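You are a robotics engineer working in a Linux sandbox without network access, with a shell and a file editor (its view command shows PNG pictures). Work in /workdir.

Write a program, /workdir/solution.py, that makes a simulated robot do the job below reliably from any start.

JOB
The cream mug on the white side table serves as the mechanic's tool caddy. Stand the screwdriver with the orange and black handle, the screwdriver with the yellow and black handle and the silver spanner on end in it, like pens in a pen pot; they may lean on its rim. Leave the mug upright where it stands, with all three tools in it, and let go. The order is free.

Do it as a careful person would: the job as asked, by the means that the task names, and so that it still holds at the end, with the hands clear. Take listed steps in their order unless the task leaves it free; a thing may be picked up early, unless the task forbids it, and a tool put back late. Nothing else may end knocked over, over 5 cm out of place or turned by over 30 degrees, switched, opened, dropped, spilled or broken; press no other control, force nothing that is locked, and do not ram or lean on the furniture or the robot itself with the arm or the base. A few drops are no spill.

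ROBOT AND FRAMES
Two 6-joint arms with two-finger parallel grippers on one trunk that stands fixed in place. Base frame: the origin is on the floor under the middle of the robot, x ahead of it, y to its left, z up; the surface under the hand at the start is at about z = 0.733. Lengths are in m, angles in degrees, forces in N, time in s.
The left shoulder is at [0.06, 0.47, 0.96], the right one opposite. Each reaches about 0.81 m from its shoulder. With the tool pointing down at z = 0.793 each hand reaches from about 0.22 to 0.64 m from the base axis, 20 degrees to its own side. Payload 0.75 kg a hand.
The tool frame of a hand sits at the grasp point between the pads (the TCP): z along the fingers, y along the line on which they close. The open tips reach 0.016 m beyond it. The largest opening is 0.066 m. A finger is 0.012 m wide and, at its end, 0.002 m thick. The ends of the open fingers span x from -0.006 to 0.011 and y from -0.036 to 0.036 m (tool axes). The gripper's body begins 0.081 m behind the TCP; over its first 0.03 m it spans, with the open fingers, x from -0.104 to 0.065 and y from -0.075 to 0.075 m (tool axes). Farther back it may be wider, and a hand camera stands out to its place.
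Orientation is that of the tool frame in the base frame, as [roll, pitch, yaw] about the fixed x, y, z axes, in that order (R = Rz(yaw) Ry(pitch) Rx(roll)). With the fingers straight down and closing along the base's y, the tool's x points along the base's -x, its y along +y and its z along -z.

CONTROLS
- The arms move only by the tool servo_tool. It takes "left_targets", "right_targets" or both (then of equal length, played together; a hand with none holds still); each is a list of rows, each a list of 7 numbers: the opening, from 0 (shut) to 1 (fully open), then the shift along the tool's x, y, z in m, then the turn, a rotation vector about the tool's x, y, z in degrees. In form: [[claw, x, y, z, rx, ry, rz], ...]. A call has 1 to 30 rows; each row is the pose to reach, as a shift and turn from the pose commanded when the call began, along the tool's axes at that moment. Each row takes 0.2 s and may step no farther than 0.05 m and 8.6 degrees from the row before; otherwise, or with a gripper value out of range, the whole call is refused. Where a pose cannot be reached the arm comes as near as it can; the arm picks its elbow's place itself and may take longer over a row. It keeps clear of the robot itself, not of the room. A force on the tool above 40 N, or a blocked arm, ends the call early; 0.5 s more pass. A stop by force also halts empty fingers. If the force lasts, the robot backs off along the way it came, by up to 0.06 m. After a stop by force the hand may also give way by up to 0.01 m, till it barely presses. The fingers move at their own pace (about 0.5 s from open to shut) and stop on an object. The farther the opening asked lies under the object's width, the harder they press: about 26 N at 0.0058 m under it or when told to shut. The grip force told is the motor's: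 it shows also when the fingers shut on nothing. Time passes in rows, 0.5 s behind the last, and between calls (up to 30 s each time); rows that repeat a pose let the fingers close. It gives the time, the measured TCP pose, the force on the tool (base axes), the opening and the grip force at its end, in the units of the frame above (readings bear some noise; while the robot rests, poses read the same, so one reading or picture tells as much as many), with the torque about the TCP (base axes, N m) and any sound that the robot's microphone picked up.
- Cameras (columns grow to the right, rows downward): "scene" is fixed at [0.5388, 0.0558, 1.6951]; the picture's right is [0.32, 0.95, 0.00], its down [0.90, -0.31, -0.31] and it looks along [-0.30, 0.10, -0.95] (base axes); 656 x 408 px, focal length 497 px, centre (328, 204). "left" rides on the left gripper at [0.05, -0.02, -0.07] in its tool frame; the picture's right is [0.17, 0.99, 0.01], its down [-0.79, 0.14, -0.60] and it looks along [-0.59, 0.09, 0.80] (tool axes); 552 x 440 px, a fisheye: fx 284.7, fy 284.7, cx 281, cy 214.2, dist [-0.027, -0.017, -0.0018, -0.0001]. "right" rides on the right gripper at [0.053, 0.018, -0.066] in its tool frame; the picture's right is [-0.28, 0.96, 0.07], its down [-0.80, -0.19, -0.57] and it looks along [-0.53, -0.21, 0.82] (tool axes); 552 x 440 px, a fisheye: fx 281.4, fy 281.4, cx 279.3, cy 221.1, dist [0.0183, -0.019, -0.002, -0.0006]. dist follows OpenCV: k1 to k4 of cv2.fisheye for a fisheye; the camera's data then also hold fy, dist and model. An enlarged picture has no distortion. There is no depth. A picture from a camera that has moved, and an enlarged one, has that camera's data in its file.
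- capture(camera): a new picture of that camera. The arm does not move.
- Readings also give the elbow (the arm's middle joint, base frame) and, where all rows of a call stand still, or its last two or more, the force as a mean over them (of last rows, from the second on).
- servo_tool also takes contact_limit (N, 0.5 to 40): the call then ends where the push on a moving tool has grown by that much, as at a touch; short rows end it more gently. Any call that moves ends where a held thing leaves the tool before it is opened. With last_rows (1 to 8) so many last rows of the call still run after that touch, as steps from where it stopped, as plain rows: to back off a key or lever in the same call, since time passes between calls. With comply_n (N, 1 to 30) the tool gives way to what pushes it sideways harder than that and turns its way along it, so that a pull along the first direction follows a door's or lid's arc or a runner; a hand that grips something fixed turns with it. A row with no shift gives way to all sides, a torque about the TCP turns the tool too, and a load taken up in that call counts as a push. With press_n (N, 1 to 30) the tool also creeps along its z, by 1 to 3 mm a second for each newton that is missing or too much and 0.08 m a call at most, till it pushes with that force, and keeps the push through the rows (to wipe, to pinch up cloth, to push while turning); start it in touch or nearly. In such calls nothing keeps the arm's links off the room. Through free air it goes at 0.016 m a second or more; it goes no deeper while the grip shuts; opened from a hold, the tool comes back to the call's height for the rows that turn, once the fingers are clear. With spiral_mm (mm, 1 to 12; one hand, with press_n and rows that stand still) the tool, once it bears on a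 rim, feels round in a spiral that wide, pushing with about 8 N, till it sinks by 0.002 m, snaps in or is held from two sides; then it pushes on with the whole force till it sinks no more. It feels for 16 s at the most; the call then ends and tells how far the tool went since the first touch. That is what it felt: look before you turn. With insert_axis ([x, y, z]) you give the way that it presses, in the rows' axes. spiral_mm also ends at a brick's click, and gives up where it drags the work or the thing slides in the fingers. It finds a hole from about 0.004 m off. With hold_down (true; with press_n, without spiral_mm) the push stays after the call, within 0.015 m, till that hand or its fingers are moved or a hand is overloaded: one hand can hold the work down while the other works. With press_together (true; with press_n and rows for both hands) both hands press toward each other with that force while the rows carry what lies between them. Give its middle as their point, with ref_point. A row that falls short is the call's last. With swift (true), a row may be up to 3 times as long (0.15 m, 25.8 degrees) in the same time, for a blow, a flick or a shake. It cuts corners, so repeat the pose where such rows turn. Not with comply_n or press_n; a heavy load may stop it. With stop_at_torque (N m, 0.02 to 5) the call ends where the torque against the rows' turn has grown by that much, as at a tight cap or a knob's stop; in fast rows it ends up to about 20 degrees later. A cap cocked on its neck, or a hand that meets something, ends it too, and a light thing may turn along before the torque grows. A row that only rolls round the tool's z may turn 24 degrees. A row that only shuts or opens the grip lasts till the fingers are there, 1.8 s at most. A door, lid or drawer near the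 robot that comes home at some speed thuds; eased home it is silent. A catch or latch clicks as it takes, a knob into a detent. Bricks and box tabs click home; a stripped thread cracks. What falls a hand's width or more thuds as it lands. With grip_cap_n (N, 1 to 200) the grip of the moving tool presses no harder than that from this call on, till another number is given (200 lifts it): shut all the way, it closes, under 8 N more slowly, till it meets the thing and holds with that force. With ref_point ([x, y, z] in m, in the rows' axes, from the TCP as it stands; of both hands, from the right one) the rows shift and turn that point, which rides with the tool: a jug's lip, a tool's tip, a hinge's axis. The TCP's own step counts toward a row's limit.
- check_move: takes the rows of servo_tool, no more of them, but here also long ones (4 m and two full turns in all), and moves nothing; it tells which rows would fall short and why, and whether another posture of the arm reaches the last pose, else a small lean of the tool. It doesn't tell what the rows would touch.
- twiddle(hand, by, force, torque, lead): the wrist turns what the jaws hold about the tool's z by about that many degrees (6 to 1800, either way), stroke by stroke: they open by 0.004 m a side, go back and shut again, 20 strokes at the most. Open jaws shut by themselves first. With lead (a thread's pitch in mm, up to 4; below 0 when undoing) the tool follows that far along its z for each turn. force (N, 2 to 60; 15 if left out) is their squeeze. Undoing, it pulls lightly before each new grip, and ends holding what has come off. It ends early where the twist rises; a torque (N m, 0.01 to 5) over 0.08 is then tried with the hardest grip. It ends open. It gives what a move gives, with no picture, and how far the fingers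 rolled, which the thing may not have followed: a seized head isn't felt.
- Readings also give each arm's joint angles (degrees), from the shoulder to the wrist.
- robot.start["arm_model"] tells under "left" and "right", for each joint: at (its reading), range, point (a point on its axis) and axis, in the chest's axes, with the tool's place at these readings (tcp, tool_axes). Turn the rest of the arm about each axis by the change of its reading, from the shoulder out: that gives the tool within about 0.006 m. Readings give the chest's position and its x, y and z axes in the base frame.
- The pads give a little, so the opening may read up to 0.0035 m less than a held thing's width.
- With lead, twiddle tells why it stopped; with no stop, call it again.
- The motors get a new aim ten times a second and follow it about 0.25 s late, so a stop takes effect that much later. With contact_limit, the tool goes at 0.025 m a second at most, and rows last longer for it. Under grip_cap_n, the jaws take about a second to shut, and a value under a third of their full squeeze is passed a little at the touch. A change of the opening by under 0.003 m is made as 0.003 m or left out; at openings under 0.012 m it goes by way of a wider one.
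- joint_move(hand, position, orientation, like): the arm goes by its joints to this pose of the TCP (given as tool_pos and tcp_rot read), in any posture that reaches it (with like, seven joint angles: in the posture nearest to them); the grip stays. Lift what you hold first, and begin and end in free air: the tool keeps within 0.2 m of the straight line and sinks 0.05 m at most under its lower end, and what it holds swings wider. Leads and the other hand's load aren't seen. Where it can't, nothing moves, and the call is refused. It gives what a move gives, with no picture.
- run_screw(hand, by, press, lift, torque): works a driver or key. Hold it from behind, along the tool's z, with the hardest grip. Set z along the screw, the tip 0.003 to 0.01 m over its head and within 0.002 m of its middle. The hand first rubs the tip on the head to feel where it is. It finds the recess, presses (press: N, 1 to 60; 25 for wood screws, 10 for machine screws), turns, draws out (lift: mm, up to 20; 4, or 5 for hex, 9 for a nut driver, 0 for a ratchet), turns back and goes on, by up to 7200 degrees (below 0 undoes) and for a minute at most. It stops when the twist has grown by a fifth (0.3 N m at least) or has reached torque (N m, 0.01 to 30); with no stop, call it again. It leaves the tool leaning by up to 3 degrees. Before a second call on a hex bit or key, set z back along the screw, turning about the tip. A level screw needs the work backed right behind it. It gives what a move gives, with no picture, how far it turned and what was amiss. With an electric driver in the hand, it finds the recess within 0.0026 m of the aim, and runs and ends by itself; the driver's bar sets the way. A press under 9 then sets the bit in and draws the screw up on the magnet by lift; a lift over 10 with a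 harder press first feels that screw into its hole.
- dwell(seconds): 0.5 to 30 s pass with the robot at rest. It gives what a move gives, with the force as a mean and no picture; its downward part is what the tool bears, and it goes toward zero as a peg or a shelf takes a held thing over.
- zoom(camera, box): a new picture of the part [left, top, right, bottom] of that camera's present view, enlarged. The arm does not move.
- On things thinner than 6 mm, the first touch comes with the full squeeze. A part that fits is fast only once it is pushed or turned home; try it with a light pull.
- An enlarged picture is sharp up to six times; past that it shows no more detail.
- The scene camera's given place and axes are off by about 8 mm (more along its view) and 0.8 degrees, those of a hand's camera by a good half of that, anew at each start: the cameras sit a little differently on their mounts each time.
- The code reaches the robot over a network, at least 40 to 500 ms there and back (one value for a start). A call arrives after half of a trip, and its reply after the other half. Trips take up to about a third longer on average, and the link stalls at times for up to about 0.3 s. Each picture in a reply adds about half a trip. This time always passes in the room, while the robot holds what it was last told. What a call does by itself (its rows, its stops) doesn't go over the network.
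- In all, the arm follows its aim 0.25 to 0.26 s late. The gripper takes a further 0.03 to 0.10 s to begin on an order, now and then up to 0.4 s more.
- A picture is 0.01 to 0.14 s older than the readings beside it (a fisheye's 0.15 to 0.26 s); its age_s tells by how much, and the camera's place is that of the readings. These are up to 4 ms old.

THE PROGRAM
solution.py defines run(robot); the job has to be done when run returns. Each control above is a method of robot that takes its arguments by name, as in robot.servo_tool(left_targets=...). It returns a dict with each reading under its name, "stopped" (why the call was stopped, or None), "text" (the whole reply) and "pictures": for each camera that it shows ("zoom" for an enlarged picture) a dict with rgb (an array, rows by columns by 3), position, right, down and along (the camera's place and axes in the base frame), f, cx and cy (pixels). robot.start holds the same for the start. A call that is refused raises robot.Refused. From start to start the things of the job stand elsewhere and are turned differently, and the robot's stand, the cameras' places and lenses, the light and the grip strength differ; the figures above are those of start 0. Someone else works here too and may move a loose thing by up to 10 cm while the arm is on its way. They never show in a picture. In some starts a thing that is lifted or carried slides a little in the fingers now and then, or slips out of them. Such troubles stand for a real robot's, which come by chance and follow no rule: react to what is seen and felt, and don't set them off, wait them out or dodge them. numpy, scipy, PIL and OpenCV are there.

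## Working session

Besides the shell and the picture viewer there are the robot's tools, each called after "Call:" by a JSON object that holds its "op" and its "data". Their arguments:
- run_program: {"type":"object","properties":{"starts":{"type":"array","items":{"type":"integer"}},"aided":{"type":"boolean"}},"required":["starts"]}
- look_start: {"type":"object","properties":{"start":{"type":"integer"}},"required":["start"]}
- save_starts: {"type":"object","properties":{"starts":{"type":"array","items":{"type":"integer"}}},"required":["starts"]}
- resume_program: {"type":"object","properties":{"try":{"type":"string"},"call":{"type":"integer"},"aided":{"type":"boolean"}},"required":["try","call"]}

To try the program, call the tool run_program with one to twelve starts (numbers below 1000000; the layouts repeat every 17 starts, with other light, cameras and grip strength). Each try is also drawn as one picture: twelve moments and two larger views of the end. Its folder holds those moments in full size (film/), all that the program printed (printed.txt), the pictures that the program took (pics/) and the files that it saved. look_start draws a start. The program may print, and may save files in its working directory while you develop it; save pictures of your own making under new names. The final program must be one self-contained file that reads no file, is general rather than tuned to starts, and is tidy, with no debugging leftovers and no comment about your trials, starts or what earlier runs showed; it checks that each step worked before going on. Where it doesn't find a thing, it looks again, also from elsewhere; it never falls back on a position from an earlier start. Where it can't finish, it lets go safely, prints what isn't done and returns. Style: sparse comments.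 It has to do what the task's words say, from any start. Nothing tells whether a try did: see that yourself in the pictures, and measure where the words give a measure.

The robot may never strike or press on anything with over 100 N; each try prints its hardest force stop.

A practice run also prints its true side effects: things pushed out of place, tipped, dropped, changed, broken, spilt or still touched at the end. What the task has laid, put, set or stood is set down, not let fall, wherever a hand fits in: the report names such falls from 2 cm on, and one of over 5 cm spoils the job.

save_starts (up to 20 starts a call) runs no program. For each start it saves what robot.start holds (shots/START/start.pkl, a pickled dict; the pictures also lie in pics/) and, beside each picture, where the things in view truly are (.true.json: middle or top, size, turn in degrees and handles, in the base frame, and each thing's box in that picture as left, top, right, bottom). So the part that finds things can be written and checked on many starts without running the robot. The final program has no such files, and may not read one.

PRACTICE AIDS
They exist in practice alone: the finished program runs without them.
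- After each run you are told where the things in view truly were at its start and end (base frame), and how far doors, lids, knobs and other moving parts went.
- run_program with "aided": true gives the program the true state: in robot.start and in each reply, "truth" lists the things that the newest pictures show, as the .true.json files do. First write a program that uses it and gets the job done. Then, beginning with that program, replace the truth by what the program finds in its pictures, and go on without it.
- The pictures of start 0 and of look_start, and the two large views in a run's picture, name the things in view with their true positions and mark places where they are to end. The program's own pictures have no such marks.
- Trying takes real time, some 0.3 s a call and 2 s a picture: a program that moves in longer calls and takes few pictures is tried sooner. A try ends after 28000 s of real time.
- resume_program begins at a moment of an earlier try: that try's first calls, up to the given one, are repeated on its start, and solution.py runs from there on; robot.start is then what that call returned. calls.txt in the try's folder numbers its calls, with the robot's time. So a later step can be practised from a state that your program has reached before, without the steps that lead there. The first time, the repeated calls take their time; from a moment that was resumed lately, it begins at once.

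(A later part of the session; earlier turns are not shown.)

```bash
cd /workdir && ls -la . src dev runs && cat src/a_geom.py src/b_world.py
```

```text
.:
total 56
drwxr-xr-x  9 agent agent  4096 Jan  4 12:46 .
drwxr-xr-x 22 root  root   4096 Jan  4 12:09 ..
drwxr-xr-x  2 agent agent  4096 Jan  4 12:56 dev
drwxr-xr-x  2 agent agent  4096 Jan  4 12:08 pics
drwxr-xr-x  9 agent agent  4096 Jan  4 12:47 runs
drwxr-xr-x 22 agent agent  4096 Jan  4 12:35 shots
-rw-r--r--  1 agent agent 19005 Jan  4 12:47 solution.py
drwxr-xr-x  2 agent agent  4096 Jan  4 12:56 src
drwxr-xr-x  3 agent agent  4096 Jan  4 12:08 start0
drwxr-xr-x  2 agent agent  4096 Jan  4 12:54 tmp

dev:
total 40
drwxr-xr-x 2 agent agent 4096 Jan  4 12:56 .
drwxr-xr-x 9 agent agent 4096 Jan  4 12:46 ..
-rw-r--r-- 1 agent agent 1286 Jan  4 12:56 common.py
-rw-r--r-- 1 agent agent 5284 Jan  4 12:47 exp1.py
-rw-r--r-- 1 agent agent 1605 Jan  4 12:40 kin0.py
-rw-r--r-- 1 agent agent  735 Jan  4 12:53 mont.py
-rw-r--r-- 1 agent agent  633 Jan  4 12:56 t_scene.py
-rw-r--r-- 1 agent agent 5003 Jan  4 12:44 vis0.py

runs:
total 36
drwxr-xr-x 9 agent agent 4096 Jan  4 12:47 .
drwxr-xr-x 9 agent agent 4096 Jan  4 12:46 ..
drwxr-xr-x 4 agent agent 4096 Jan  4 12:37 002_start0
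drwxr-xr-x 4 agent agent 4096 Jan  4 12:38 003_start0
drwxr-xr-x 4 agent agent 4096 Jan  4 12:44 004_start12
drwxr-xr-x 4 agent agent 4096 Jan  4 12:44 004_start14
drwxr-xr-x 4 agent agent 4096 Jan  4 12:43 004_start9
drwxr-xr-x 4 agent agent 4096 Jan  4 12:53 005_start4
drwxr-xr-x 4 agent agent 4096 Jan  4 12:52 005_start9

src:
total 44
drwxr-xr-x 2 agent agent  4096 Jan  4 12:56 .
drwxr-xr-x 9 agent agent  4096 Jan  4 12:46 ..
-rw-r--r-- 1 agent agent  3666 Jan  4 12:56 a_geom.py
-rw-r--r-- 1 agent agent  5325 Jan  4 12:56 b_world.py
-rw-r--r-- 1 agent agent  6136 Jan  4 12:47 c_arm.py
-rw-r--r-- 1 agent agent 13714 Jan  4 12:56 d_view.py
"""Stand two screwdrivers and a spanner on end in the mug."""
import itertools
from dataclasses import dataclass

import cv2
import numpy as np
from scipy.spatial.transform import Rotation

X, Y, UP = np.eye(3)
HANDS = ("left", "right")
SIDE = {"left": 1, "right": -1}

UPPER_ARM, FOREARM, HAND = np.array([0.05955, 0.0, 0.3]), 0.3, 0.1997
# Tighter than the joints' range: no stretched elbow and no straight wrist.
Q_MIN = np.radians([-130, -80, 36, -170, 16, -171])
Q_MAX = np.radians([130, 64, 165, 170, 121, 171])
PLATE_FRONT, PLATE_TOP = 0.168, 0.835
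TABLE_GUESS = 0.733
FINGER_REACH, FULL_OPENING = 0.016, 0.066

MUG_RADIUS, MUG_INNER, MUG_HEIGHT, MUG_FLOOR = 0.039, 0.035, 0.095, 0.007


# ---------------------------------------------------------------- geometry

def norm(v):
    return np.linalg.norm(v, axis=-1)


def unit(v):
    return v / np.maximum(norm(v), 1e-12)[..., None]


def turn(axis, degrees):
    a = np.radians(np.asarray(degrees, float))[..., None, None]
    K = np.cross(np.eye(3), axis)
    return np.eye(3) + np.sin(a) * K + (1 - np.cos(a)) * (K @ K)


def apply(R, v):
    return (R @ v[..., None])[..., 0]


def heading(degrees):
    a = np.radians(degrees)
    return np.stack([np.cos(a), np.sin(a), 0 * a], -1)


def bearing(v):
    return np.degrees(np.arctan2(v[..., 1], v[..., 0]))


def segment_distance(points, a, b):
    t = np.clip((points - a) @ (b - a) / max((b - a) @ (b - a), 1e-12), 0, 1)
    return norm(points - a - t[..., None] * (b - a))


def shoulder(hand):
    return np.array([0.06, 0.47 * SIDE[hand], 0.96])


def forward(hand, q):
    """TCP position, tool axes and elbow for joint angles q (any batch shape)."""
    d = np.degrees(q)
    waist = turn(UP, d[..., 0])
    elbow = shoulder(hand) + waist @ turn(Y, d[..., 1]) @ UPPER_ARM
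    fore = waist @ turn(Y, d[..., 1] + d[..., 2])
    R = fore @ turn(UP, d[..., 3]) @ turn(Y, d[..., 4]) @ turn(UP, d[..., 5])
    return elbow + FOREARM * fore[..., 2] + HAND * R[..., 2], R, elbow


def inverse(hand, p, R):
    """Joint angles with the elbow up and the wrist bent forward."""
    w = p - HAND * R[..., 2] - shoulder(hand)
    upper, crank = norm(UPPER_ARM), np.arctan2(UPPER_ARM[0], UPPER_ARM[2])
    bend = np.arccos(np.clip((norm(w) ** 2 - upper ** 2 - FOREARM ** 2) / (2 * upper * FOREARM), -1, 1))
    waist = np.arctan2(w[..., 1], w[..., 0])
    lift = np.arctan2(norm(w[..., :2]), w[..., 2]) - np.arctan2(FOREARM * np.sin(bend), upper + FOREARM * np.cos(bend))
    fore = turn(UP, np.degrees(waist)) @ turn(Y, np.degrees(lift + bend))
    M = np.swapaxes(fore, -1, -2) @ R
    return np.stack([waist, lift - crank, bend + crank, np.arctan2(M[..., 1, 2], M[..., 0, 2]),
                     np.arccos(np.clip(M[..., 2, 2], -1, 1)), np.arctan2(M[..., 2, 1], -M[..., 2, 0])], -1)


def joint_margin(q):
    return np.degrees(np.minimum(q - Q_MIN, Q_MAX - q).min(-1))


def gripper_balls(hand, opening):
    """Balls (x, y, z, radius) in the tool frame that cover the gripper; the fingers' ends come first."""
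    h = opening / 2
    half = [(0.002, h + 0.001, 0.010, 0.006), (0.001, h + 0.003, -0.008, 0.011), (0, h + 0.008, -0.030, 0.018),
            (0.012, h + 0.014, -0.056, 0.019), (-0.012, h + 0.014, -0.056, 0.019),
            (0.009, 0.060, -0.095, 0.023), (-0.009, 0.060, -0.095, 0.023), (0, 0.025, -0.102, 0.034)]
    balls = [(x, s * y, z, r) for x, y, z, r in half for s in (1, -1)]
    return np.array(balls + [(0.056, -0.015 * SIDE[hand], -0.076, 0.017), (-0.089, 0, -0.121, 0.036),
                             (-0.045, 0, -0.125, 0.024), (0, 0, -0.135, 0.035), (0, 0, -0.17, 0.036),
                             (0, 0, -0.2, 0.04)])


# ---------------------------------------------------------------- the things

@dataclass(frozen=True)
class Kind:
    """A tool's nominal shape; distances run from its upper end (handle's end, spanner's jaw)."""
    length: float
    axis_height: float
    profile: tuple

    def radius(self, s):
        return np.interp(s, *np.transpose(self.profile))


DRIVER = Kind(0.204, 0.0155, ((0, 0.008), (0.003, 0.013), (0.008, 0.0163), (0.05, 0.0163), (0.062, 0.0158),
                              (0.072, 0.0142), (0.083, 0.0123), (0.097, 0.0132), (0.102, 0.011),
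                              (0.1045, 0.003), (0.204, 0.003)))
SPANNER = Kind(0.174, 0.004, ((0, 0.009), (0.007, 0.013), (0.015, 0.015), (0.023, 0.013), (0.029, 0.0095),
                              (0.045, 0.007), (0.152, 0.006), (0.158, 0.009), (0.1635, 0.0105),
                              (0.170, 0.008), (0.174, 0.003)))
KINDS = {"spanner": SPANNER, "yellow screwdriver": DRIVER, "orange screwdriver": DRIVER}


@dataclass
class Tool:
    """A tool's upper end and its axes: toward the tip, across, and out of its face. May be a batch."""
    name: str
    end: np.ndarray
    axes: np.ndarray

    @property
    def kind(self):
        return KINDS[self.name]

    @property
    def axis(self):
        return self.axes[..., 0]

    @property
    def tip(self):
        return self.at(self.kind.length)

    def at(self, s):
        return self.end + s * self.axis

    def along(self, s):
        return self.end[..., None, :] + np.asarray(s)[:, None] * self.axis[..., None, :]

    def balls(self):
        s = np.linspace(0.008, self.kind.length - 0.004, 17)
        return self.along(s), self.kind.radius(s)

    def __getitem__(self, i):
        return Tool(self.name, self.end[i], self.axes[i])

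    def seen_from(self, p, R):
        back = np.swapaxes(R, -1, -2)
        return Tool(self.name, apply(back, self.end - p), back @ self.axes)

    def carried_to(self, p, R):
        return Tool(self.name, p + apply(R, self.end), R @ self.axes)

    def varied(self, x, about):
        """Shifted by x[:3] along its own axes, then swung by x[3] and pitched by x[4] degrees."""
        axes = self.axes @ turn(UP, x[..., 3]) @ turn(Y, x[..., 4])
        return Tool(self.name, self.at(about) + apply(self.axes, x[..., :3]) - about * axes[..., 0], axes)


def flat_tool(name, middle, yaw, table):
    kind = KINDS[name]
    middle = middle[..., :1] * X + middle[..., 1:2] * Y + (table + kind.axis_height) * UP
    return Tool(name, middle - kind.length / 2 * heading(yaw), turn(UP, yaw))


def leaning_tool(name, foot, rest):
    """The tool with its tip at foot that passes through the point rest, face up."""
    axis = unit(foot - rest)
    across = unit(np.cross(UP, axis))
    return Tool(name, foot - KINDS[name].length * axis, np.stack([axis, across, np.cross(axis, across)], -1))


class World:
    """Where the table, the mug and the tools are believed to be."""

    def __init__(self):
        self.height = 0.733
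        self.mug = None
        self.mug_handle = None
        self.lying = {}
        self.standing = {}

    def gaps(self, centres, radii, skip=()):
        """Free distance from each ball to the nearest thing."""
        x, z = centres[..., 0], centres[..., 2]
        gap = np.hypot(np.maximum(x - PLATE_FRONT, 0), np.maximum(z - PLATE_TOP, 0))
        for hand in HANDS:
            gap = np.minimum(gap, segment_distance(centres, shoulder(hand), shoulder(hand) - 0.12 * UP) - 0.075)
        if "table" not in skip:
            gap = np.minimum(gap, z - self.height)
        if self.mug is not None and "mug" not in skip:
            out = norm(centres[..., :2] - self.mug[:2]) - MUG_RADIUS
            gap = np.minimum(gap, np.hypot(np.maximum(out, 0), np.maximum(z - self.mug[2] - MUG_HEIGHT, 0)))
            if self.mug_handle is None:
                gap = np.minimum(gap, np.hypot(out - 0.01, z - self.mug[2] - 0.055) - 0.03)
            else:
                gap = np.minimum(gap, norm(centres - self.mug - 0.049 * self.mug_handle - 0.055 * UP) - 0.03)
        for name, tool in {**self.lying, **self.standing}.items():
            if name not in skip:
                thick = 0.095 if tool.kind is DRIVER else 0.02
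                gap = np.minimum(gap, segment_distance(centres, *tool.along([0.012, thick])) - 0.016)
                gap = np.minimum(gap, segment_distance(centres, tool.at(thick), tool.tip) - tool.kind.radius(0.13))
        return gap - radii

    def clearance(self, hand, q, opening, held=None, skip=(), on_table=False):
        """Least free distance of the arm, and of what it holds, for each row of joint angles."""
        p, R, elbow = forward(hand, q)
        balls = gripper_balls(hand, opening)
        if held is not None:
            balls = np.vstack([balls, np.column_stack(held.balls())])
        wrist = p - HAND * R[..., 2]
        forearm = wrist[..., None, :] + np.linspace(0.2, 1, 5)[:, None] * (elbow - wrist)[..., None, :]
        centres = np.concatenate([p[..., None, :] + balls[:, :3] @ np.swapaxes(R, -1, -2), forearm], -2)
        radii = np.r_[balls[:, 3], [0.04] * 5]
        ends = self.gaps(centres[..., :4, :], radii[:4], (*skip, "table") if on_table else skip)
        return np.minimum(ends.min(-1), self.gaps(centres[..., 4:, :], radii[4:], skip).min(-1))
```

```bash
cd /workdir && cat src/c_arm.py src/d_view.py
```

```text
# ---------------------------------------------------------------- the arms

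class Setback(Exception):
    """A step did not work out; the job is looked at afresh."""


class Arm:
    def __init__(self, robot, hand):
        self.robot, self.hand = robot, hand
        self.signs = np.array([-SIDE[hand], 1, 1, -SIDE[hand], 1, -SIDE[hand]])
        self.parking = np.radians([40 * SIDE[hand], -30, 100, 0, 100, 0])
        self.opening, self.held = FULL_OPENING, None
        self.read(robot.start)
        self.command = self.q.copy()

    def read(self, reply):
        self.reply = reply
        self.p = np.array(reply[self.hand + "_tool_pos"])
        self.R = Rotation.from_euler("xyz", reply[self.hand + "_tcp_rot"], degrees=True).as_matrix()
        self.q = np.radians(np.delete(reply[self.hand + "_joint angles"], 2)) * self.signs
        self.width = reply[self.hand + "_width"]
        if reply["stopped"]:
            self.command = self.q.copy()
        return reply["stopped"]

    def lag(self, q, direction):
        """How far friction and weight leave each joint from its command after a move that way."""
        reach = norm(UPPER_ARM) * np.sin(q[1] + 0.2) + FOREARM * np.sin(q[1] + q[2])
        rising = [-0.2, 0.2, -0.3, -0.4, -0.5, -0.3]
        falling = [0.2, 5.2 * reach, 1.0, 0.4, 0.5, 0.3]
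        return np.radians(np.where(direction > 0, rising, falling))

    def send(self, commands, openings, **options):
        """Play joint commands as rows of servo_tool; returns why it stopped, or None."""
        for i in range(0, len(commands), 30):
            p0, R0, _ = forward(self.hand, self.command)
            p, R, _ = forward(self.hand, np.array(commands[i:i + 30]))
            rows = np.c_[np.clip(np.divide(openings[i:i + 30], FULL_OPENING), 0, 1), (p - p0) @ R0,
                         Rotation.from_matrix(R0.T @ R).as_rotvec(degrees=True)]
            reply = self.robot.servo_tool(**{self.hand + "_targets": rows.tolist()}, **options)
            self.command = commands[i:i + 30][-1]
            if self.read(reply):
                return reply["stopped"]
        return None

    def follow(self, path, speed=0.15, **options):
        """Move through the joint angles of path, leading each joint by its lag."""
        commands, last, previous = [], self.command, self.q
        lag = self.q - self.command
        for q in path:
            moving = np.abs(q - previous) > np.radians(0.12)
            lag = np.where(moving, self.lag(q, q - previous), lag)
            previous = np.where(moving, q, previous)
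            commands.append(q - lag)
        commands = np.vstack([last, commands])
        p, R, _ = forward(self.hand, commands)
        turns = np.degrees(Rotation.from_matrix(np.swapaxes(R[:-1], 1, 2) @ R[1:]).magnitude())
        swings = np.degrees(np.abs(np.diff(commands, axis=0)).max(1))
        rows = np.r_[0, np.cumsum(np.max([norm(np.diff(p, axis=0)) / (0.2 * speed), turns / 5.5, swings / 9], 0) + 1e-6)]
        at = np.linspace(0, rows[-1], int(np.ceil(rows[-1])) + 1)[1:]
        commands = np.transpose([np.interp(at, rows, c) for c in commands.T])
        return self.send(commands, [self.opening] * len(commands), **options)

    def line(self, p, R=None, speed=0.08, **options):
        path = straight(self.hand, self.p, self.R, p, self.R if R is None else R)
        if joint_margin(path[-1]) < -12 or np.abs(np.diff(np.vstack([self.q, path]), axis=0)).max() > 0.6:
            raise Setback("the arm cannot go there")
        return self.follow(path, speed, **options)

    def grip(self, opening, rows=4):
        steps = np.r_[np.linspace(min(self.width, FULL_OPENING), opening, rows + 1)[1:], [opening] * 2]
        self.opening = opening
        return self.send([self.command] * len(steps), steps)

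    def joint_move(self, q):
        p, R, _ = forward(self.hand, q)
        reply = self.robot.joint_move(hand=self.hand, position=p.tolist(),
                                      orientation=Rotation.from_matrix(R).as_euler("xyz", degrees=True).tolist(),
                                      like=np.insert(np.degrees(q) * self.signs, 2, 0).tolist())
        self.command = q
        return self.read(reply)


def straight(hand, p0, R0, p1, R1):
    """Joint angles along a straight move, without its first pose."""
    twist = Rotation.from_matrix(R0.T @ R1).as_rotvec()
    t = np.linspace(0, 1, int(max(norm(p1 - p0) / 0.008, norm(twist) / 0.04)) + 3)[1:, None]
    return inverse(hand, p0 + t * (p1 - p0), R0 @ Rotation.from_rotvec(t * twist).as_matrix())


def route(world, arm, goal, skip=()):
    """The lowest clear way to the joint angles goal: up, across by the joints, and down."""
    def climb(q, shift):
        p, R, _ = forward(arm.hand, q)
        path = np.vstack([q, straight(arm.hand, p, R, p + shift, R)])
        smooth = np.abs(np.diff(path, axis=0)).max() < 0.3
        return path if smooth and joint_margin(path).min() > min(joint_margin(q), 0) - 4 else None

    def swing(q, degrees):
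        return np.linspace(q, q - np.radians([0, degrees, 0, 0, 0, 0]), degrees // 2 + 1)

    def exits(q):
        ways = [q[None]] + [climb(q, h * UP) for h in (0.05, 0.1, 0.16, 0.24)] + [swing(q, d) for d in (14, 28, 44)]
        return [w for w in ways if w is not None and w[-1, 1] > Q_MIN[1] - 0.3]

    options = []
    for out, back in itertools.product(exits(arm.q), exits(goal)):
        steps = int(np.degrees(np.abs(back[-1] - out[-1]).max()) / 3) + 2
        path = np.vstack([out, np.linspace(out[-1], back[-1], steps), back[::-1]])
        gaps = world.clearance(arm.hand, path, arm.width, arm.held, skip)
        gone = np.r_[0, np.cumsum(norm(np.diff(forward(arm.hand, path)[0], axis=0)))]
        wanted = np.minimum(0.04, np.minimum(gaps[0] + 0.15 * gone, gaps[-1] + 0.15 * (gone[-1] - gone)) - 0.004)
        lack = max((wanted - gaps).max(), 0)
        options.append((gone[-1] + 40 * lack, lack, path))
        if lack == 0 and len(options) == 1:
            break
    _, lack, path = min(options, key=lambda o: o[0])
    if lack > 0.025:
        raise Setback("there is no clear way")
    return path[1:]


# ---------------------------------------------------------------- pictures

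def ramp(x, zero, one):
    return np.clip((x - zero) / (one - zero), 0, 1)


def blur(image, sigma):
    return cv2.GaussianBlur(image, (0, 0), sigma)


def lookup(image, pixels):
    grid = pixels.reshape(-1, pixels.shape[-2], 2).astype(np.float32)
    return cv2.remap(image, grid, None, cv2.INTER_LINEAR).reshape(pixels.shape[:-1] + image.shape[2:])


class View:
    """One picture with its camera, its edges, and its colours relative to the white table."""

    def __init__(self, picture, white=None):
        self.eye = np.array(picture["position"], float)
        self.axes = Rotation.from_matrix(np.column_stack([picture[k] for k in ("right", "down", "along")])).as_matrix()
        self.focal = np.array([picture["f"], picture.get("fy", picture["f"])])
        self.centre = np.array([picture["cx"], picture["cy"]]) - 0.5
        self.fisheye = picture["dist"] if picture.get("model") == "fisheye" else None
        rgb = blur(picture["rgb"].astype(np.float32), 0.7)
        self.size = np.array(rgb.shape[1::-1])
        self.white = self.table_colour(rgb) if white is None else white
        self.layers, self.blurred = {}, {}
        self.find_colours(rgb / self.white)
        self.find_edges(rgb / self.white)

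    def bend(self, angle):
        return angle * np.polyval([*self.fisheye[::-1], 1], np.minimum(angle, 1.3) ** 2)

    def project(self, points):
        d = (points - self.eye) @ self.axes
        if self.fisheye is None:
            scale = 1 / np.maximum(d[..., 2], 1e-4)
        else:
            off = np.hypot(d[..., 0], d[..., 1]) + 1e-9
            scale = self.bend(np.arctan2(off, d[..., 2])) / off
        return d[..., :2] * scale[..., None] * self.focal + self.centre

    def rays(self, pixels):
        xy = (pixels - self.centre) / self.focal
        angles = np.linspace(0, 1.3, 200)
        angle = np.arctan(norm(xy)) if self.fisheye is None else np.interp(norm(xy), self.bend(angles), angles)
        return np.concatenate([unit(xy) * np.sin(angle)[..., None], np.cos(angle)[..., None]], -1) @ self.axes.T

    def on_plane(self, pixels, z):
        rays = self.rays(pixels)
        return self.eye + rays * (z - self.eye[2]) / np.minimum(rays[..., 2:], -1e-3)

    def shows(self, points, border=2):
        pixels = self.project(points)
        return np.all((pixels > border) & (pixels < self.size - border), -1)

    def table_colour(self, rgb):
        pixels = np.mgrid[2:self.size[0]:4, 2:self.size[1]:4].reshape(2, -1).T
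        x, y, _ = self.on_plane(pixels, TABLE_GUESS).T
        inside = (x > 0.25) & (x < 0.62) & (np.abs(y) < 0.5)
        colours = rgb[pixels[:, 1], pixels[:, 0]][inside if inside.sum() > 200 else slice(None)]
        low, high = np.percentile(colours.sum(1), [65, 92])
        return np.maximum(np.median(colours[(colours.sum(1) >= low) & (colours.sum(1) <= high)], 0), 1)

    def find_colours(self, rgb):
        red, green, blue = np.moveaxis(rgb, -1, 0)
        light = rgb.max(-1)
        warmth = (red - blue) / (red + 0.08)
        hue = (green - blue) / np.maximum(red - blue, 0.02)
        vivid = ramp(warmth, 0.33, 0.45)
        self.layers.update({
            "yellow screwdriver": vivid * ramp(hue, 0.5, 0.62) * ramp(hue, 1.25, 1.1),
            "orange screwdriver": vivid * ramp(hue, 0.58, 0.46) * ramp(hue, 0.03, 0.12),
            "cream": ramp(warmth, 0.05, 0.11) * ramp(warmth, 0.45, 0.35) * ramp(light, 0.2, 0.3),
            "dark": ramp(light, 0.55, 0.42) * (1 - vivid),
            "table": ramp(light, 0.55, 0.75) * ramp(np.abs(warmth), 0.13, 0.07),
            "light": light})

    def find_edges(self, rgb):
        red, green, blue = np.moveaxis(np.log(rgb + 0.15), -1, 0)
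        planes = np.dstack([(red + green + blue) / 3, 2 * blur(red - green, 1), 2 * blur(blue - (red + green) / 2, 1)])
        gx, gy = cv2.Scharr(planes, -1, 1, 0) / 32, cv2.Scharr(planes, -1, 0, 1) / 32
        a, b = (gx * gx - gy * gy).sum(-1), 2 * (gx * gy).sum(-1)
        strength, angle = np.hypot(a, b) ** 0.5, np.arctan2(b, a) / 2
        self.normals = np.dstack([np.cos(angle), np.sin(angle)])
        dx, dy = np.moveaxis(self.normals * strength[..., None] * 10000, -1, 0).astype(np.int16)
        self.edges = (cv2.Canny(dx, dy, 100, 180, L2gradient=True) > 0) * ramp(strength, 0.004, 0.035)
        brighter = np.sign(gx[..., 0] * self.normals[..., 0] + gy[..., 0] * self.normals[..., 1])
        self.layers["edge"] = np.dstack([np.cos(2 * angle), np.sin(2 * angle)]) * self.edges[..., None]
        self.layers["step"] = self.normals * (self.edges * brighter)[..., None]

    def sample(self, layer, pixels, sigma):
        if (layer, sigma) not in self.blurred:
            gain = 2.5 * sigma if layer in ("edge", "step") else 1
            self.blurred[layer, sigma] = gain * blur(self.layers[layer].astype(np.float32), sigma)
        return lookup(self.blurred[layer, sigma], pixels)

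    def sigma(self, points, slack):
        """The blur in pixels that forgives slack metres at these points."""
        pixels = slack * self.focal[0] / norm(points.reshape(-1, 3).mean(0) - self.eye)
        return float(1.5 ** np.clip(np.round(np.log(pixels) / np.log(1.5)), 0, 6))

    def colour_at(self, layer, points, slack):
        return self.sample(layer, self.project(points), self.sigma(points, slack))

    def edge_at(self, points, tangents, slack, signed=False):
        """How well an edge runs along each tangent; if signed, it must be darker to its left."""
        pixels = self.project(points)
        tx, ty = np.moveaxis(unit(self.project(points + 2e-4 * tangents) - pixels), -1, 0)
        a, b = np.moveaxis(self.sample("step" if signed else "edge", pixels, self.sigma(points, slack)), -1, 0)
        match = b * tx - a * ty if signed else a * (ty * ty - tx * tx) - 2 * b * tx * ty
        return np.tanh(1.3 * np.maximum(match, 0))

    def edge_seeds(self, z):
        """Places and bearings, on the plane at z, of the edges near the table top."""
        near_table = blur(self.layers["table"].astype(np.float32), 12) > 0.3
        rows, columns = np.nonzero((self.edges > 0.5) & near_table)
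        pixels = np.c_[columns, rows].astype(float)
        points = self.on_plane(pixels, z)
        bearings = bearing(self.on_plane(pixels + self.normals[rows, columns][:, ::-1] * [1, -1], z) - points)
        keep = np.flatnonzero((points[:, 0] > 0.1) & (points[:, 0] < 0.8) & (np.abs(points[:, 1]) < 0.8))
        keep = keep[::len(keep) // 3000 + 1]
        return points[keep], bearings[keep]


def driver_match(view, tool, slack, upto=1.0):
    """How well a screwdriver's outline and colours fit the picture, from 0 to 1."""
    s = np.r_[0.0004, 0.001, 0.002, 0.004, 0.007, np.linspace(0.012, 0.08, 9), 0.087, 0.092, 0.097, 0.1, 0.1025,
              np.linspace(0.135, 0.198, 7)]
    s = s[s < upto]
    radius = DRIVER.radius(s)
    slope = (DRIVER.radius(s + 4e-4) - DRIVER.radius(s - 4e-4)) / 8e-4
    axis, sight = tool.axis[..., None, :], (view.eye - tool.end)[..., None, :]
    ahead = (sight * axis).sum(-1)
    facing = sight - ahead[..., None] * axis
    away, facing = norm(facing), unit(facing)
    across = np.cross(axis, facing)
    cos = (radius + slope * (ahead - s)) / away
    on_outline = np.abs(cos) < 1
    cos = np.clip(cos, -1, 1)[..., None]
    outline = 0
    for side in (1, -1):
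        radial = cos * facing + side * np.sqrt(1 - cos ** 2) * across
        points = tool.along(s) + radius[:, None] * radial
        tangents = unit(np.cross(radial - slope[:, None] * axis, view.eye - points))
        outline = outline + (view.edge_at(points, tangents, slack) * on_outline).sum(-1)
    outline = outline / (2 * np.maximum(on_outline.sum(-1), 10))

    def skin(layer, stations):
        middle, r = tool.along(stations), DRIVER.radius(stations)[:, None]
        points = np.concatenate([middle + r * (0.8 * facing + side * across) for side in (0.55, -0.55)], -2)
        return view.colour_at(layer, points, slack).mean(-1)

    colours = (skin(tool.name, [0.004, 0.009, 0.015]) + skin("dark", [0.027, 0.04, 0.06, 0.076])
               + skin(tool.name, [0.089, 0.094, 0.099])) / 3
    if upto < DRIVER.length:
        return (outline + colours) / 2
    point = view.edge_at(tool.along([0.204]), across, slack) + view.colour_at("dark", tool.along([0.197]), slack)
    return 0.5 * outline + 0.42 * colours + 0.04 * point[..., 0]


def spanner_outline():
    """Points and tangents of the spanner's upper face in its own axes."""
    def arc(x, radius, z, degrees):
        return [x, 0, z] + radius * heading(np.array(degrees)), heading(np.array(degrees) + 90)

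    def line(a, b, count):
        return np.linspace(a, b, count), np.tile(unit(np.subtract(b, a)), (count, 1))

    parts = [arc(0.1635, 0.0073, 0.004, range(0, 360, 45)), arc(0.1635, 0.0105, 0.003, range(-100, 101, 40)),
             arc(0.015, 0.015, 0.001, [50, 70, 90, 110, -50, -70, -90, -110])]
    for side in (1, -1):
        parts += [line([0.05, side * 0.007, 0], [0.145, side * 0.006, 0], 10),
                  line([0.031, side * 0.009, 0], [0.042, side * 0.0073, 0], 2),
                  line([0.008, side * 0.0068, 0.001], [0.013, side * 0.0068, 0.001], 2)]
    parts.append(line([0.0192, -0.002, 0.001], [0.0192, 0.002, 0.001], 2))
    return [np.vstack(column) for column in zip(*parts)]


SPANNER_POINTS, SPANNER_TANGENTS = spanner_outline()


def spanner_match(view, tool, slack, upto=1.0):
    part = SPANNER_POINTS[:, 0] < upto
    axes = np.swapaxes(tool.axes, -1, -2)
    outline = view.edge_at(tool.end[..., None, :] + SPANNER_POINTS[part] @ axes, SPANNER_TANGENTS[part] @ axes, slack)
    shank = tool.along(np.linspace(0.025, min(upto, 0.15), 8))
    painted = sum(view.colour_at(name, shank, slack) for name in KINDS if KINDS[name] is DRIVER)
    return outline.mean(-1) - 0.5 * painted.mean(-1)


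def tool_match(view, tool, slack, upto=1.0):
    return (driver_match if tool.kind is DRIVER else spanner_match)(view, tool, slack, upto)


RIM = heading(np.arange(0, 360, 10))


def rim_marks(view, mug, slack):
    """For each place round the rim: does the picture show a cream rim with the shaded inside next to it?"""
    top = mug[..., None, :] + (MUG_HEIGHT - 0.001) * UP
    step = view.edge_at(top + MUG_INNER * RIM, np.cross(UP, RIM), slack, signed=True)
    cream = np.minimum(view.colour_at("cream", top + (MUG_INNER - 0.003) * RIM, slack),
                       view.colour_at("cream", top + (MUG_INNER + 0.0015) * RIM, slack) + 0.4)
    return step * cream


def search(match, guesses, steps, slacks, rivals=3):
    """Climb match(x, slack) from the best distinct guesses; returns the best x and its match."""
    rng = np.random.default_rng(0)
    steps = np.array(steps, float)
    if not len(guesses):
        return np.zeros(len(steps)), 0.0
    values = np.concatenate([match(part, slacks[0]) for part in np.array_split(guesses, len(guesses) // 1500 + 1)])
    means = []
    for _ in range(rivals):
        means.append(guesses[values.argmax()])
        values[norm((guesses - means[-1]) / steps) < 4] = -1
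    means = np.array(means)
    spread = np.tile(np.diag(steps), (rivals, 1, 1))
    for slack in np.repeat(slacks, 4):
        x = means[:, None] + rng.standard_normal((rivals, 100, spread.shape[1])) @ spread
        x += 0.04 * steps * rng.standard_normal(x.shape)
        best = np.take_along_axis(x, np.argsort(-match(x, slack))[:, :15, None], 1)
        spread = 1.2 * (best - means[:, None]) / np.sqrt(15)
        means = best.mean(1)
    values = match(means, slacks[-1])
    return means[values.argmax()], float(values.max())


def scatter(reach, count):
    return np.random.default_rng(0).uniform(-1, 1, (count, len(reach))) * reach


def find_mug(view, table):
    def match(x, slack):
        return rim_marks(view, x, slack).mean(-1) - (20 * (x[..., 2] - table)) ** 2

    points, bearings = view.edge_seeds(table + MUG_HEIGHT)
    guesses = np.vstack([points + MUG_INNER * heading(bearings + side) - MUG_HEIGHT * UP for side in (90, -90)])
    return search(match, guesses, [0.003, 0.003, 0.003], [0.003, 0.001])


def find_lying(view, name, table):
    def tool(x):
        return flat_tool(name, x[..., :2], x[..., 2], x[..., 3:])

    def match(x, slack):
        t = tool(x)
        beside = np.concatenate([t.along([0.02, 0.06, 0.1, 0.14]) + side * t.axes[..., None, :, 1]
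                                 for side in (0.03, -0.03)], -2)
        on_table = view.colour_at("table", beside, slack).mean(-1)
        return tool_match(view, t, slack) * ramp(on_table, -0.3, 0.7) - (5 * (x[..., 3] - table)) ** 2

    kind = KINDS[name]
    station = 0.045 if kind is DRIVER else 0.09
    points, bearings = view.edge_seeds(table + kind.axis_height)
    guesses = []
    for flip, side in itertools.product((0, 180), (90, -90)):
        middle = points + kind.radius(station) * heading(bearings + side) + (kind.length / 2 - station) * heading(bearings + flip)
        guesses.append(np.c_[middle[:, :2], bearings + flip, np.full(len(points), table)])
    x, value = search(match, np.vstack(guesses), [0.004, 0.004, 4, 0.004], [0.003, 0.0015, 0.001], 5)
    return tool(x), value


def refit_tool(view, guess, about, reach, stiffness):
    """Fit a tool within reach (as in Tool.varied) of a guess; stiffness is what each full departure costs."""
    def match(x, slack):
        return tool_match(view, guess.varied(x, about), slack) - (x / reach) ** 2 @ stiffness

    steps = np.minimum(reach, [0.005, 0.003, 0.005, 2.5, 3])
    x, value = search(match, scatter(reach, 4500), steps, [0.003, 0.0015, 0.0007, 0.0007])
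    return guess.varied(x, about), value
```

```bash
cd /workdir && cat dev/common.py dev/exp1.py dev/t_scene.py dev/mont.py
```

```text
import sys,pickle,json,time,glob
sys.path.insert(0,'/workdir/dev')
from mont import montage
for f in sorted(glob.glob('/workdir/src/*.py')): exec(compile(open(f).read(),f,'exec'))
np.set_printoptions(precision=4,suppress=True,linewidth=200)
def truth_world(T):
    w=World();names=iter(['yellow screwdriver','orange screwdriver'])
    for t in T:
        if t['name']=='rod pot': w.mug=np.array(t['top'])-0.007*UP;w.height=w.mug[2];w.mug_handle=heading(t['yaw'])
    for t in T:
        if t['name']=='spanner': w.lying['spanner']=flat_tool('spanner',np.array(t['centre']),t['yaw']+180,w.height)
        if 'screw' in t['name']: n=next(names);w.lying[n]=flat_tool(n,np.array(t['centre']),t['yaw'],w.height)
    return w
def dots(im,v,P,c=(0,255,0),r=1):
    for u in v.project(P).reshape(-1,2):
        if np.abs(u).max()<5000: cv2.circle(im,tuple(np.round(u*4).astype(int)),r*4,c,-1,cv2.LINE_AA,2)
def draw_tool(im,v,t,c=(0,255,0),r=1):
    if t.kind is SPANNER: dots(im,v,t.end+SPANNER_POINTS@t.axes.T,c,r)
    else:
        s=np.linspace(0,0.204,35);sd=unit(np.cross(t.axis,v.eye-t.end))
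        for k in (1,-1): dots(im,v,t.along(s)+k*DRIVER.radius(s)[:,None]*sd,c,r)
def draw_mug(im,v,m,c=(0,255,0),r=1): dots(im,v,m+0.094*UP+MUG_INNER*RIM,c,r)
def wrap(a): return (a+180)%360-180
import pickle,time
np.set_printoptions(precision=4,suppress=True,linewidth=200)
LOG=open('log.txt','w');PICS=[]
def log(*a): print(*a,file=LOG,flush=True)
def run(robot):
    t0=time.time()
    try: run2(robot)
    finally:
        pickle.dump(PICS,open('log.pkl','wb')); log('real',time.time()-t0)
def run2(robot):
    w=World();arms={h:Arm(robot,h) for h in HANDS}
    for a in arms.values(): a.joint_move(a.parking)
    arm=arms['left']
    def snap(tag,cam='left'):
        r=robot.capture(camera=cam);PICS.append((tag,r['pictures'][cam],arm.p,arm.R,arm.width,r['truth']));return r
    def zoom(tag,P,half=0.16):
        c=robot.start['pictures']['scene'];d=P-c['position'];z=d@c['along'];u=c['cx']+c['f']*(d@c['right'])/z;v=c['cy']+c['f']*(d@c['down'])/z;h=half*c['f']/z
        r=robot.zoom(camera='scene',box=[max(0,int(u-h)),max(0,int(v-h)),min(656,int(u+h)),min(408,int(v+h))]);PICS.append((tag,r['pictures']['zoom'],arm.p,arm.R,arm.width,r['truth']));return r
    def show(tag,T):
        mug=[t for t in T if t['name']=='rod pot']
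        m=np.array(mug[0]['top']) if mug else w.mug+0.007*UP
        log(tag,'mug',m)
        for t in T:
            if t['name'] in('rod pot',):continue
            if norm(np.array(t['centre'])[:2]-m[:2])<0.1: log('    ',t['name'],np.array(t['centre'])-m,t['yaw'],t['tilt'],np.array(t['foot_top_z'])-m[2],np.array(t['handles'][0])-m,t['size'])
    T=snap('scene','scene')['truth']
    names=iter(['yellow screwdriver','orange screwdriver'])
    for t in T:
        d=heading(t['yaw'])
        if t['name']=='rod pot': w.mug=np.array(t['top'])-0.007*UP;w.height=w.mug[2];w.mug_handle=d
        if t['name']=='spanner': w.lying['spanner']=Tool('spanner',t['centre']+0.087*d,-d)
        if 'screw' in t['name']: n=next(names);w.lying[n]=Tool(n,t['centre']-0.102*d,d)
    def line(tag,p,R=None,**k):
        R=arm.R if R is None else R
        s=arm.line(p,R,**k)
        log(tag,'err mm',((arm.p-p)*1000).round(1),'dq',np.degrees(arm.q-inverse('left',p,R)).round(1),'lag',np.degrees(arm.q-arm.command).round(1),'F',arm.reply['left_wrist_force'],'w',arm.width,'t',arm.reply['clock'],s)
        return s
    def place_pose(held,az,psi,be=23):
        u=heading(az+psi);b=np.radians(be);d=-(np.cos(b)*UP+np.sin(b)*u)
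        f=heading(az);f=unit(f-(f@d)*d)
        fh=unit(UP-(UP@held.axis)*held.axis)
        R=np.c_[d,f,np.cross(d,f)]@np.c_[held.axis,fh,np.cross(held.axis,fh)].T
        return w.mug+0.008*UP-0.021*u-R@held.at(held.kind.length),R,d
    AZ=None
    for name,psi in (('spanner',0),('yellow screwdriver',65),('orange screwdriver',-65)):
        tool=w.lying[name];sp=name=='spanner';d=tool.axis;op=0.04 if sp else 0.06
        g=tool.at(0.055 if sp else 0.047);g[2]=w.height+(0.016 if sp else 0.02)
        for ga,a in itertools.product((0,10,-10,20,-20),(10,20,0)):
            R=turn(d,ga)@turn(np.cross(UP,d),-a)@np.c_[-d,np.cross(UP,d),-UP]
            q=inverse('left',np.array([g,g+0.08*UP]),R)
            if joint_margin(q).min()>0 and w.clearance('left',q,op,skip=[name],on_table=True).min()>0.01: break
        else:
            log('no grasp',name);continue
        log('==',name,a,ga,np.degrees(q[0]).round())
        arm.follow(route(w,arm,q[1]));line('hover',g+0.06*UP,R);snap('hover')
        line('low',g+0.025*UP,R);snap('low')
        arm.grip(op)
        if name!='orange screwdriver':
            for h in (0.012,0.006,0,-0.005,-0.01,-0.015):
                line(f'down{h}',g+h*UP,R,speed=0.03)
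                if arm.p[2]-g[2]-h>0.005:break
        else:
            line('touch',g-0.025*UP,R,speed=0.03,contact_limit=10)
        log('tcp height',arm.p[2]-w.height)
        arm.grip(0.0,6);snap('closed');log('closed',arm.width,arm.reply['left_finger_force'],arm.p[2]-w.height)
        held=tool.seen_from(arm.p,arm.R);held.end[1]=0;held.axis[1]=0;held.axis=unit(held.axis);arm.held=held;del w.lying[name]
        line('lift',g+0.1*UP,R);snap('lifted')
        best=[]
        for az in (range(-180,180,10) if AZ is None else range(AZ-30,AZ+31,10)):
            p,R,d=place_pose(held,az,psi+(0 if AZ is None else AZ-az))
            q=inverse('left',np.array([p,p-0.06*d,p-0.15*d,p-0.06*R[:,2]]),R)
            if np.ptp(q,axis=0).max()<1.2 and w.clearance('left',q,0.05).min()>0.005: best.append((min(joint_margin(q).min(),25)-(0 if AZ is None else abs(az-AZ)*0.3),az))
        az=max(best)[1]
        p,R,d=place_pose(held,az,psi+(0 if AZ is None else AZ-az))
        if AZ is None: AZ=az
        log('az',max(best),np.degrees(inverse('left',p,R)).round())
        log(arm.follow(route(w,arm,inverse('left',p-0.15*d,R))))
        line('pre',p-0.12*d,R);snap('pre');show('pre',zoom('zpre',w.mug+0.12*UP)['truth']);log('believed centre',held.carried_to(arm.p,arm.R).at(held.kind.length/2)-w.mug-0.007*UP)
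        for s in (0.09,0.06,0.03,0.01,0):
            line(f'in{s}',p-s*d,R,speed=0.04)
        snap('in');show('in',zoom('zin',w.mug+0.12*UP)['truth']);log('believed centre',held.carried_to(arm.p,arm.R).at(held.kind.length/2)-w.mug-0.007*UP)
        arm.grip(0.066,8);arm.held=None;snap('open')
        line('back',arm.p-0.06*R[:,2],R);snap('back')
        w.standing[name]=held.carried_to(p,R)
        arm.follow(route(w,arm,arm.parking))
        show('after',zoom('zafter',w.mug+0.12*UP)['truth'])
exec(open('/workdir/dev/common.py').read())
for i in range(int(sys.argv[1]),int(sys.argv[2])):
    s=pickle.load(open(f'shots/{i}/start.pkl','rb'));w=truth_world(json.load(open(f'shots/{i}/pics/000_scene.true.json'))['things'])
    t0=time.time();v=View(s['pictures']['scene']);m,sc=find_mug(v,0.733)
    o=f'{i:2d} mug {sc:.2f} {((m-w.mug)[:2]*1000).round().astype(int)}'.ljust(26)
    for n in KINDS:
        t,sc=find_lying(v,n,0.733);g=w.lying[n]
        o+=f'| {n[:3]} {sc:.2f} {((t.at(0.09)-g.at(0.09))[:2]*1000).round().astype(int)} {wrap(bearing(t.axis)-bearing(g.axis)):.0f}'.ljust(28)
    print(o,'%.1fs'%(time.time()-t0))
import pickle,cv2,numpy as np,sys
def montage(ims,cols,path='tmp/a.png',w=330,h=263):
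    out=[]
    for t,im in ims:
        s=min(w/im.shape[1],h/im.shape[0]);x=cv2.resize(im,None,fx=s,fy=s,interpolation=cv2.INTER_AREA if s<1 else cv2.INTER_CUBIC)[:h,:w]
        c=np.zeros((h,w,3),np.uint8);c[:x.shape[0],:x.shape[1]]=x
        cv2.putText(c,str(t),(3,14),0,0.5,(0,255,0),1);out.append(c)
    while len(out)%cols: out.append(np.zeros((h,w,3),np.uint8))
    cv2.imwrite(path,np.vstack([np.hstack(out[i:i+cols]) for i in range(0,len(out),cols)])[...,::-1])
if __name__=='__main__':
    P=pickle.load(open(sys.argv[1]+'/log.pkl','rb'));tags=sys.argv[2].split(',')
    montage([(p[0],p[1]['rgb']) for p in P if p[0] in tags],len(tags))
```

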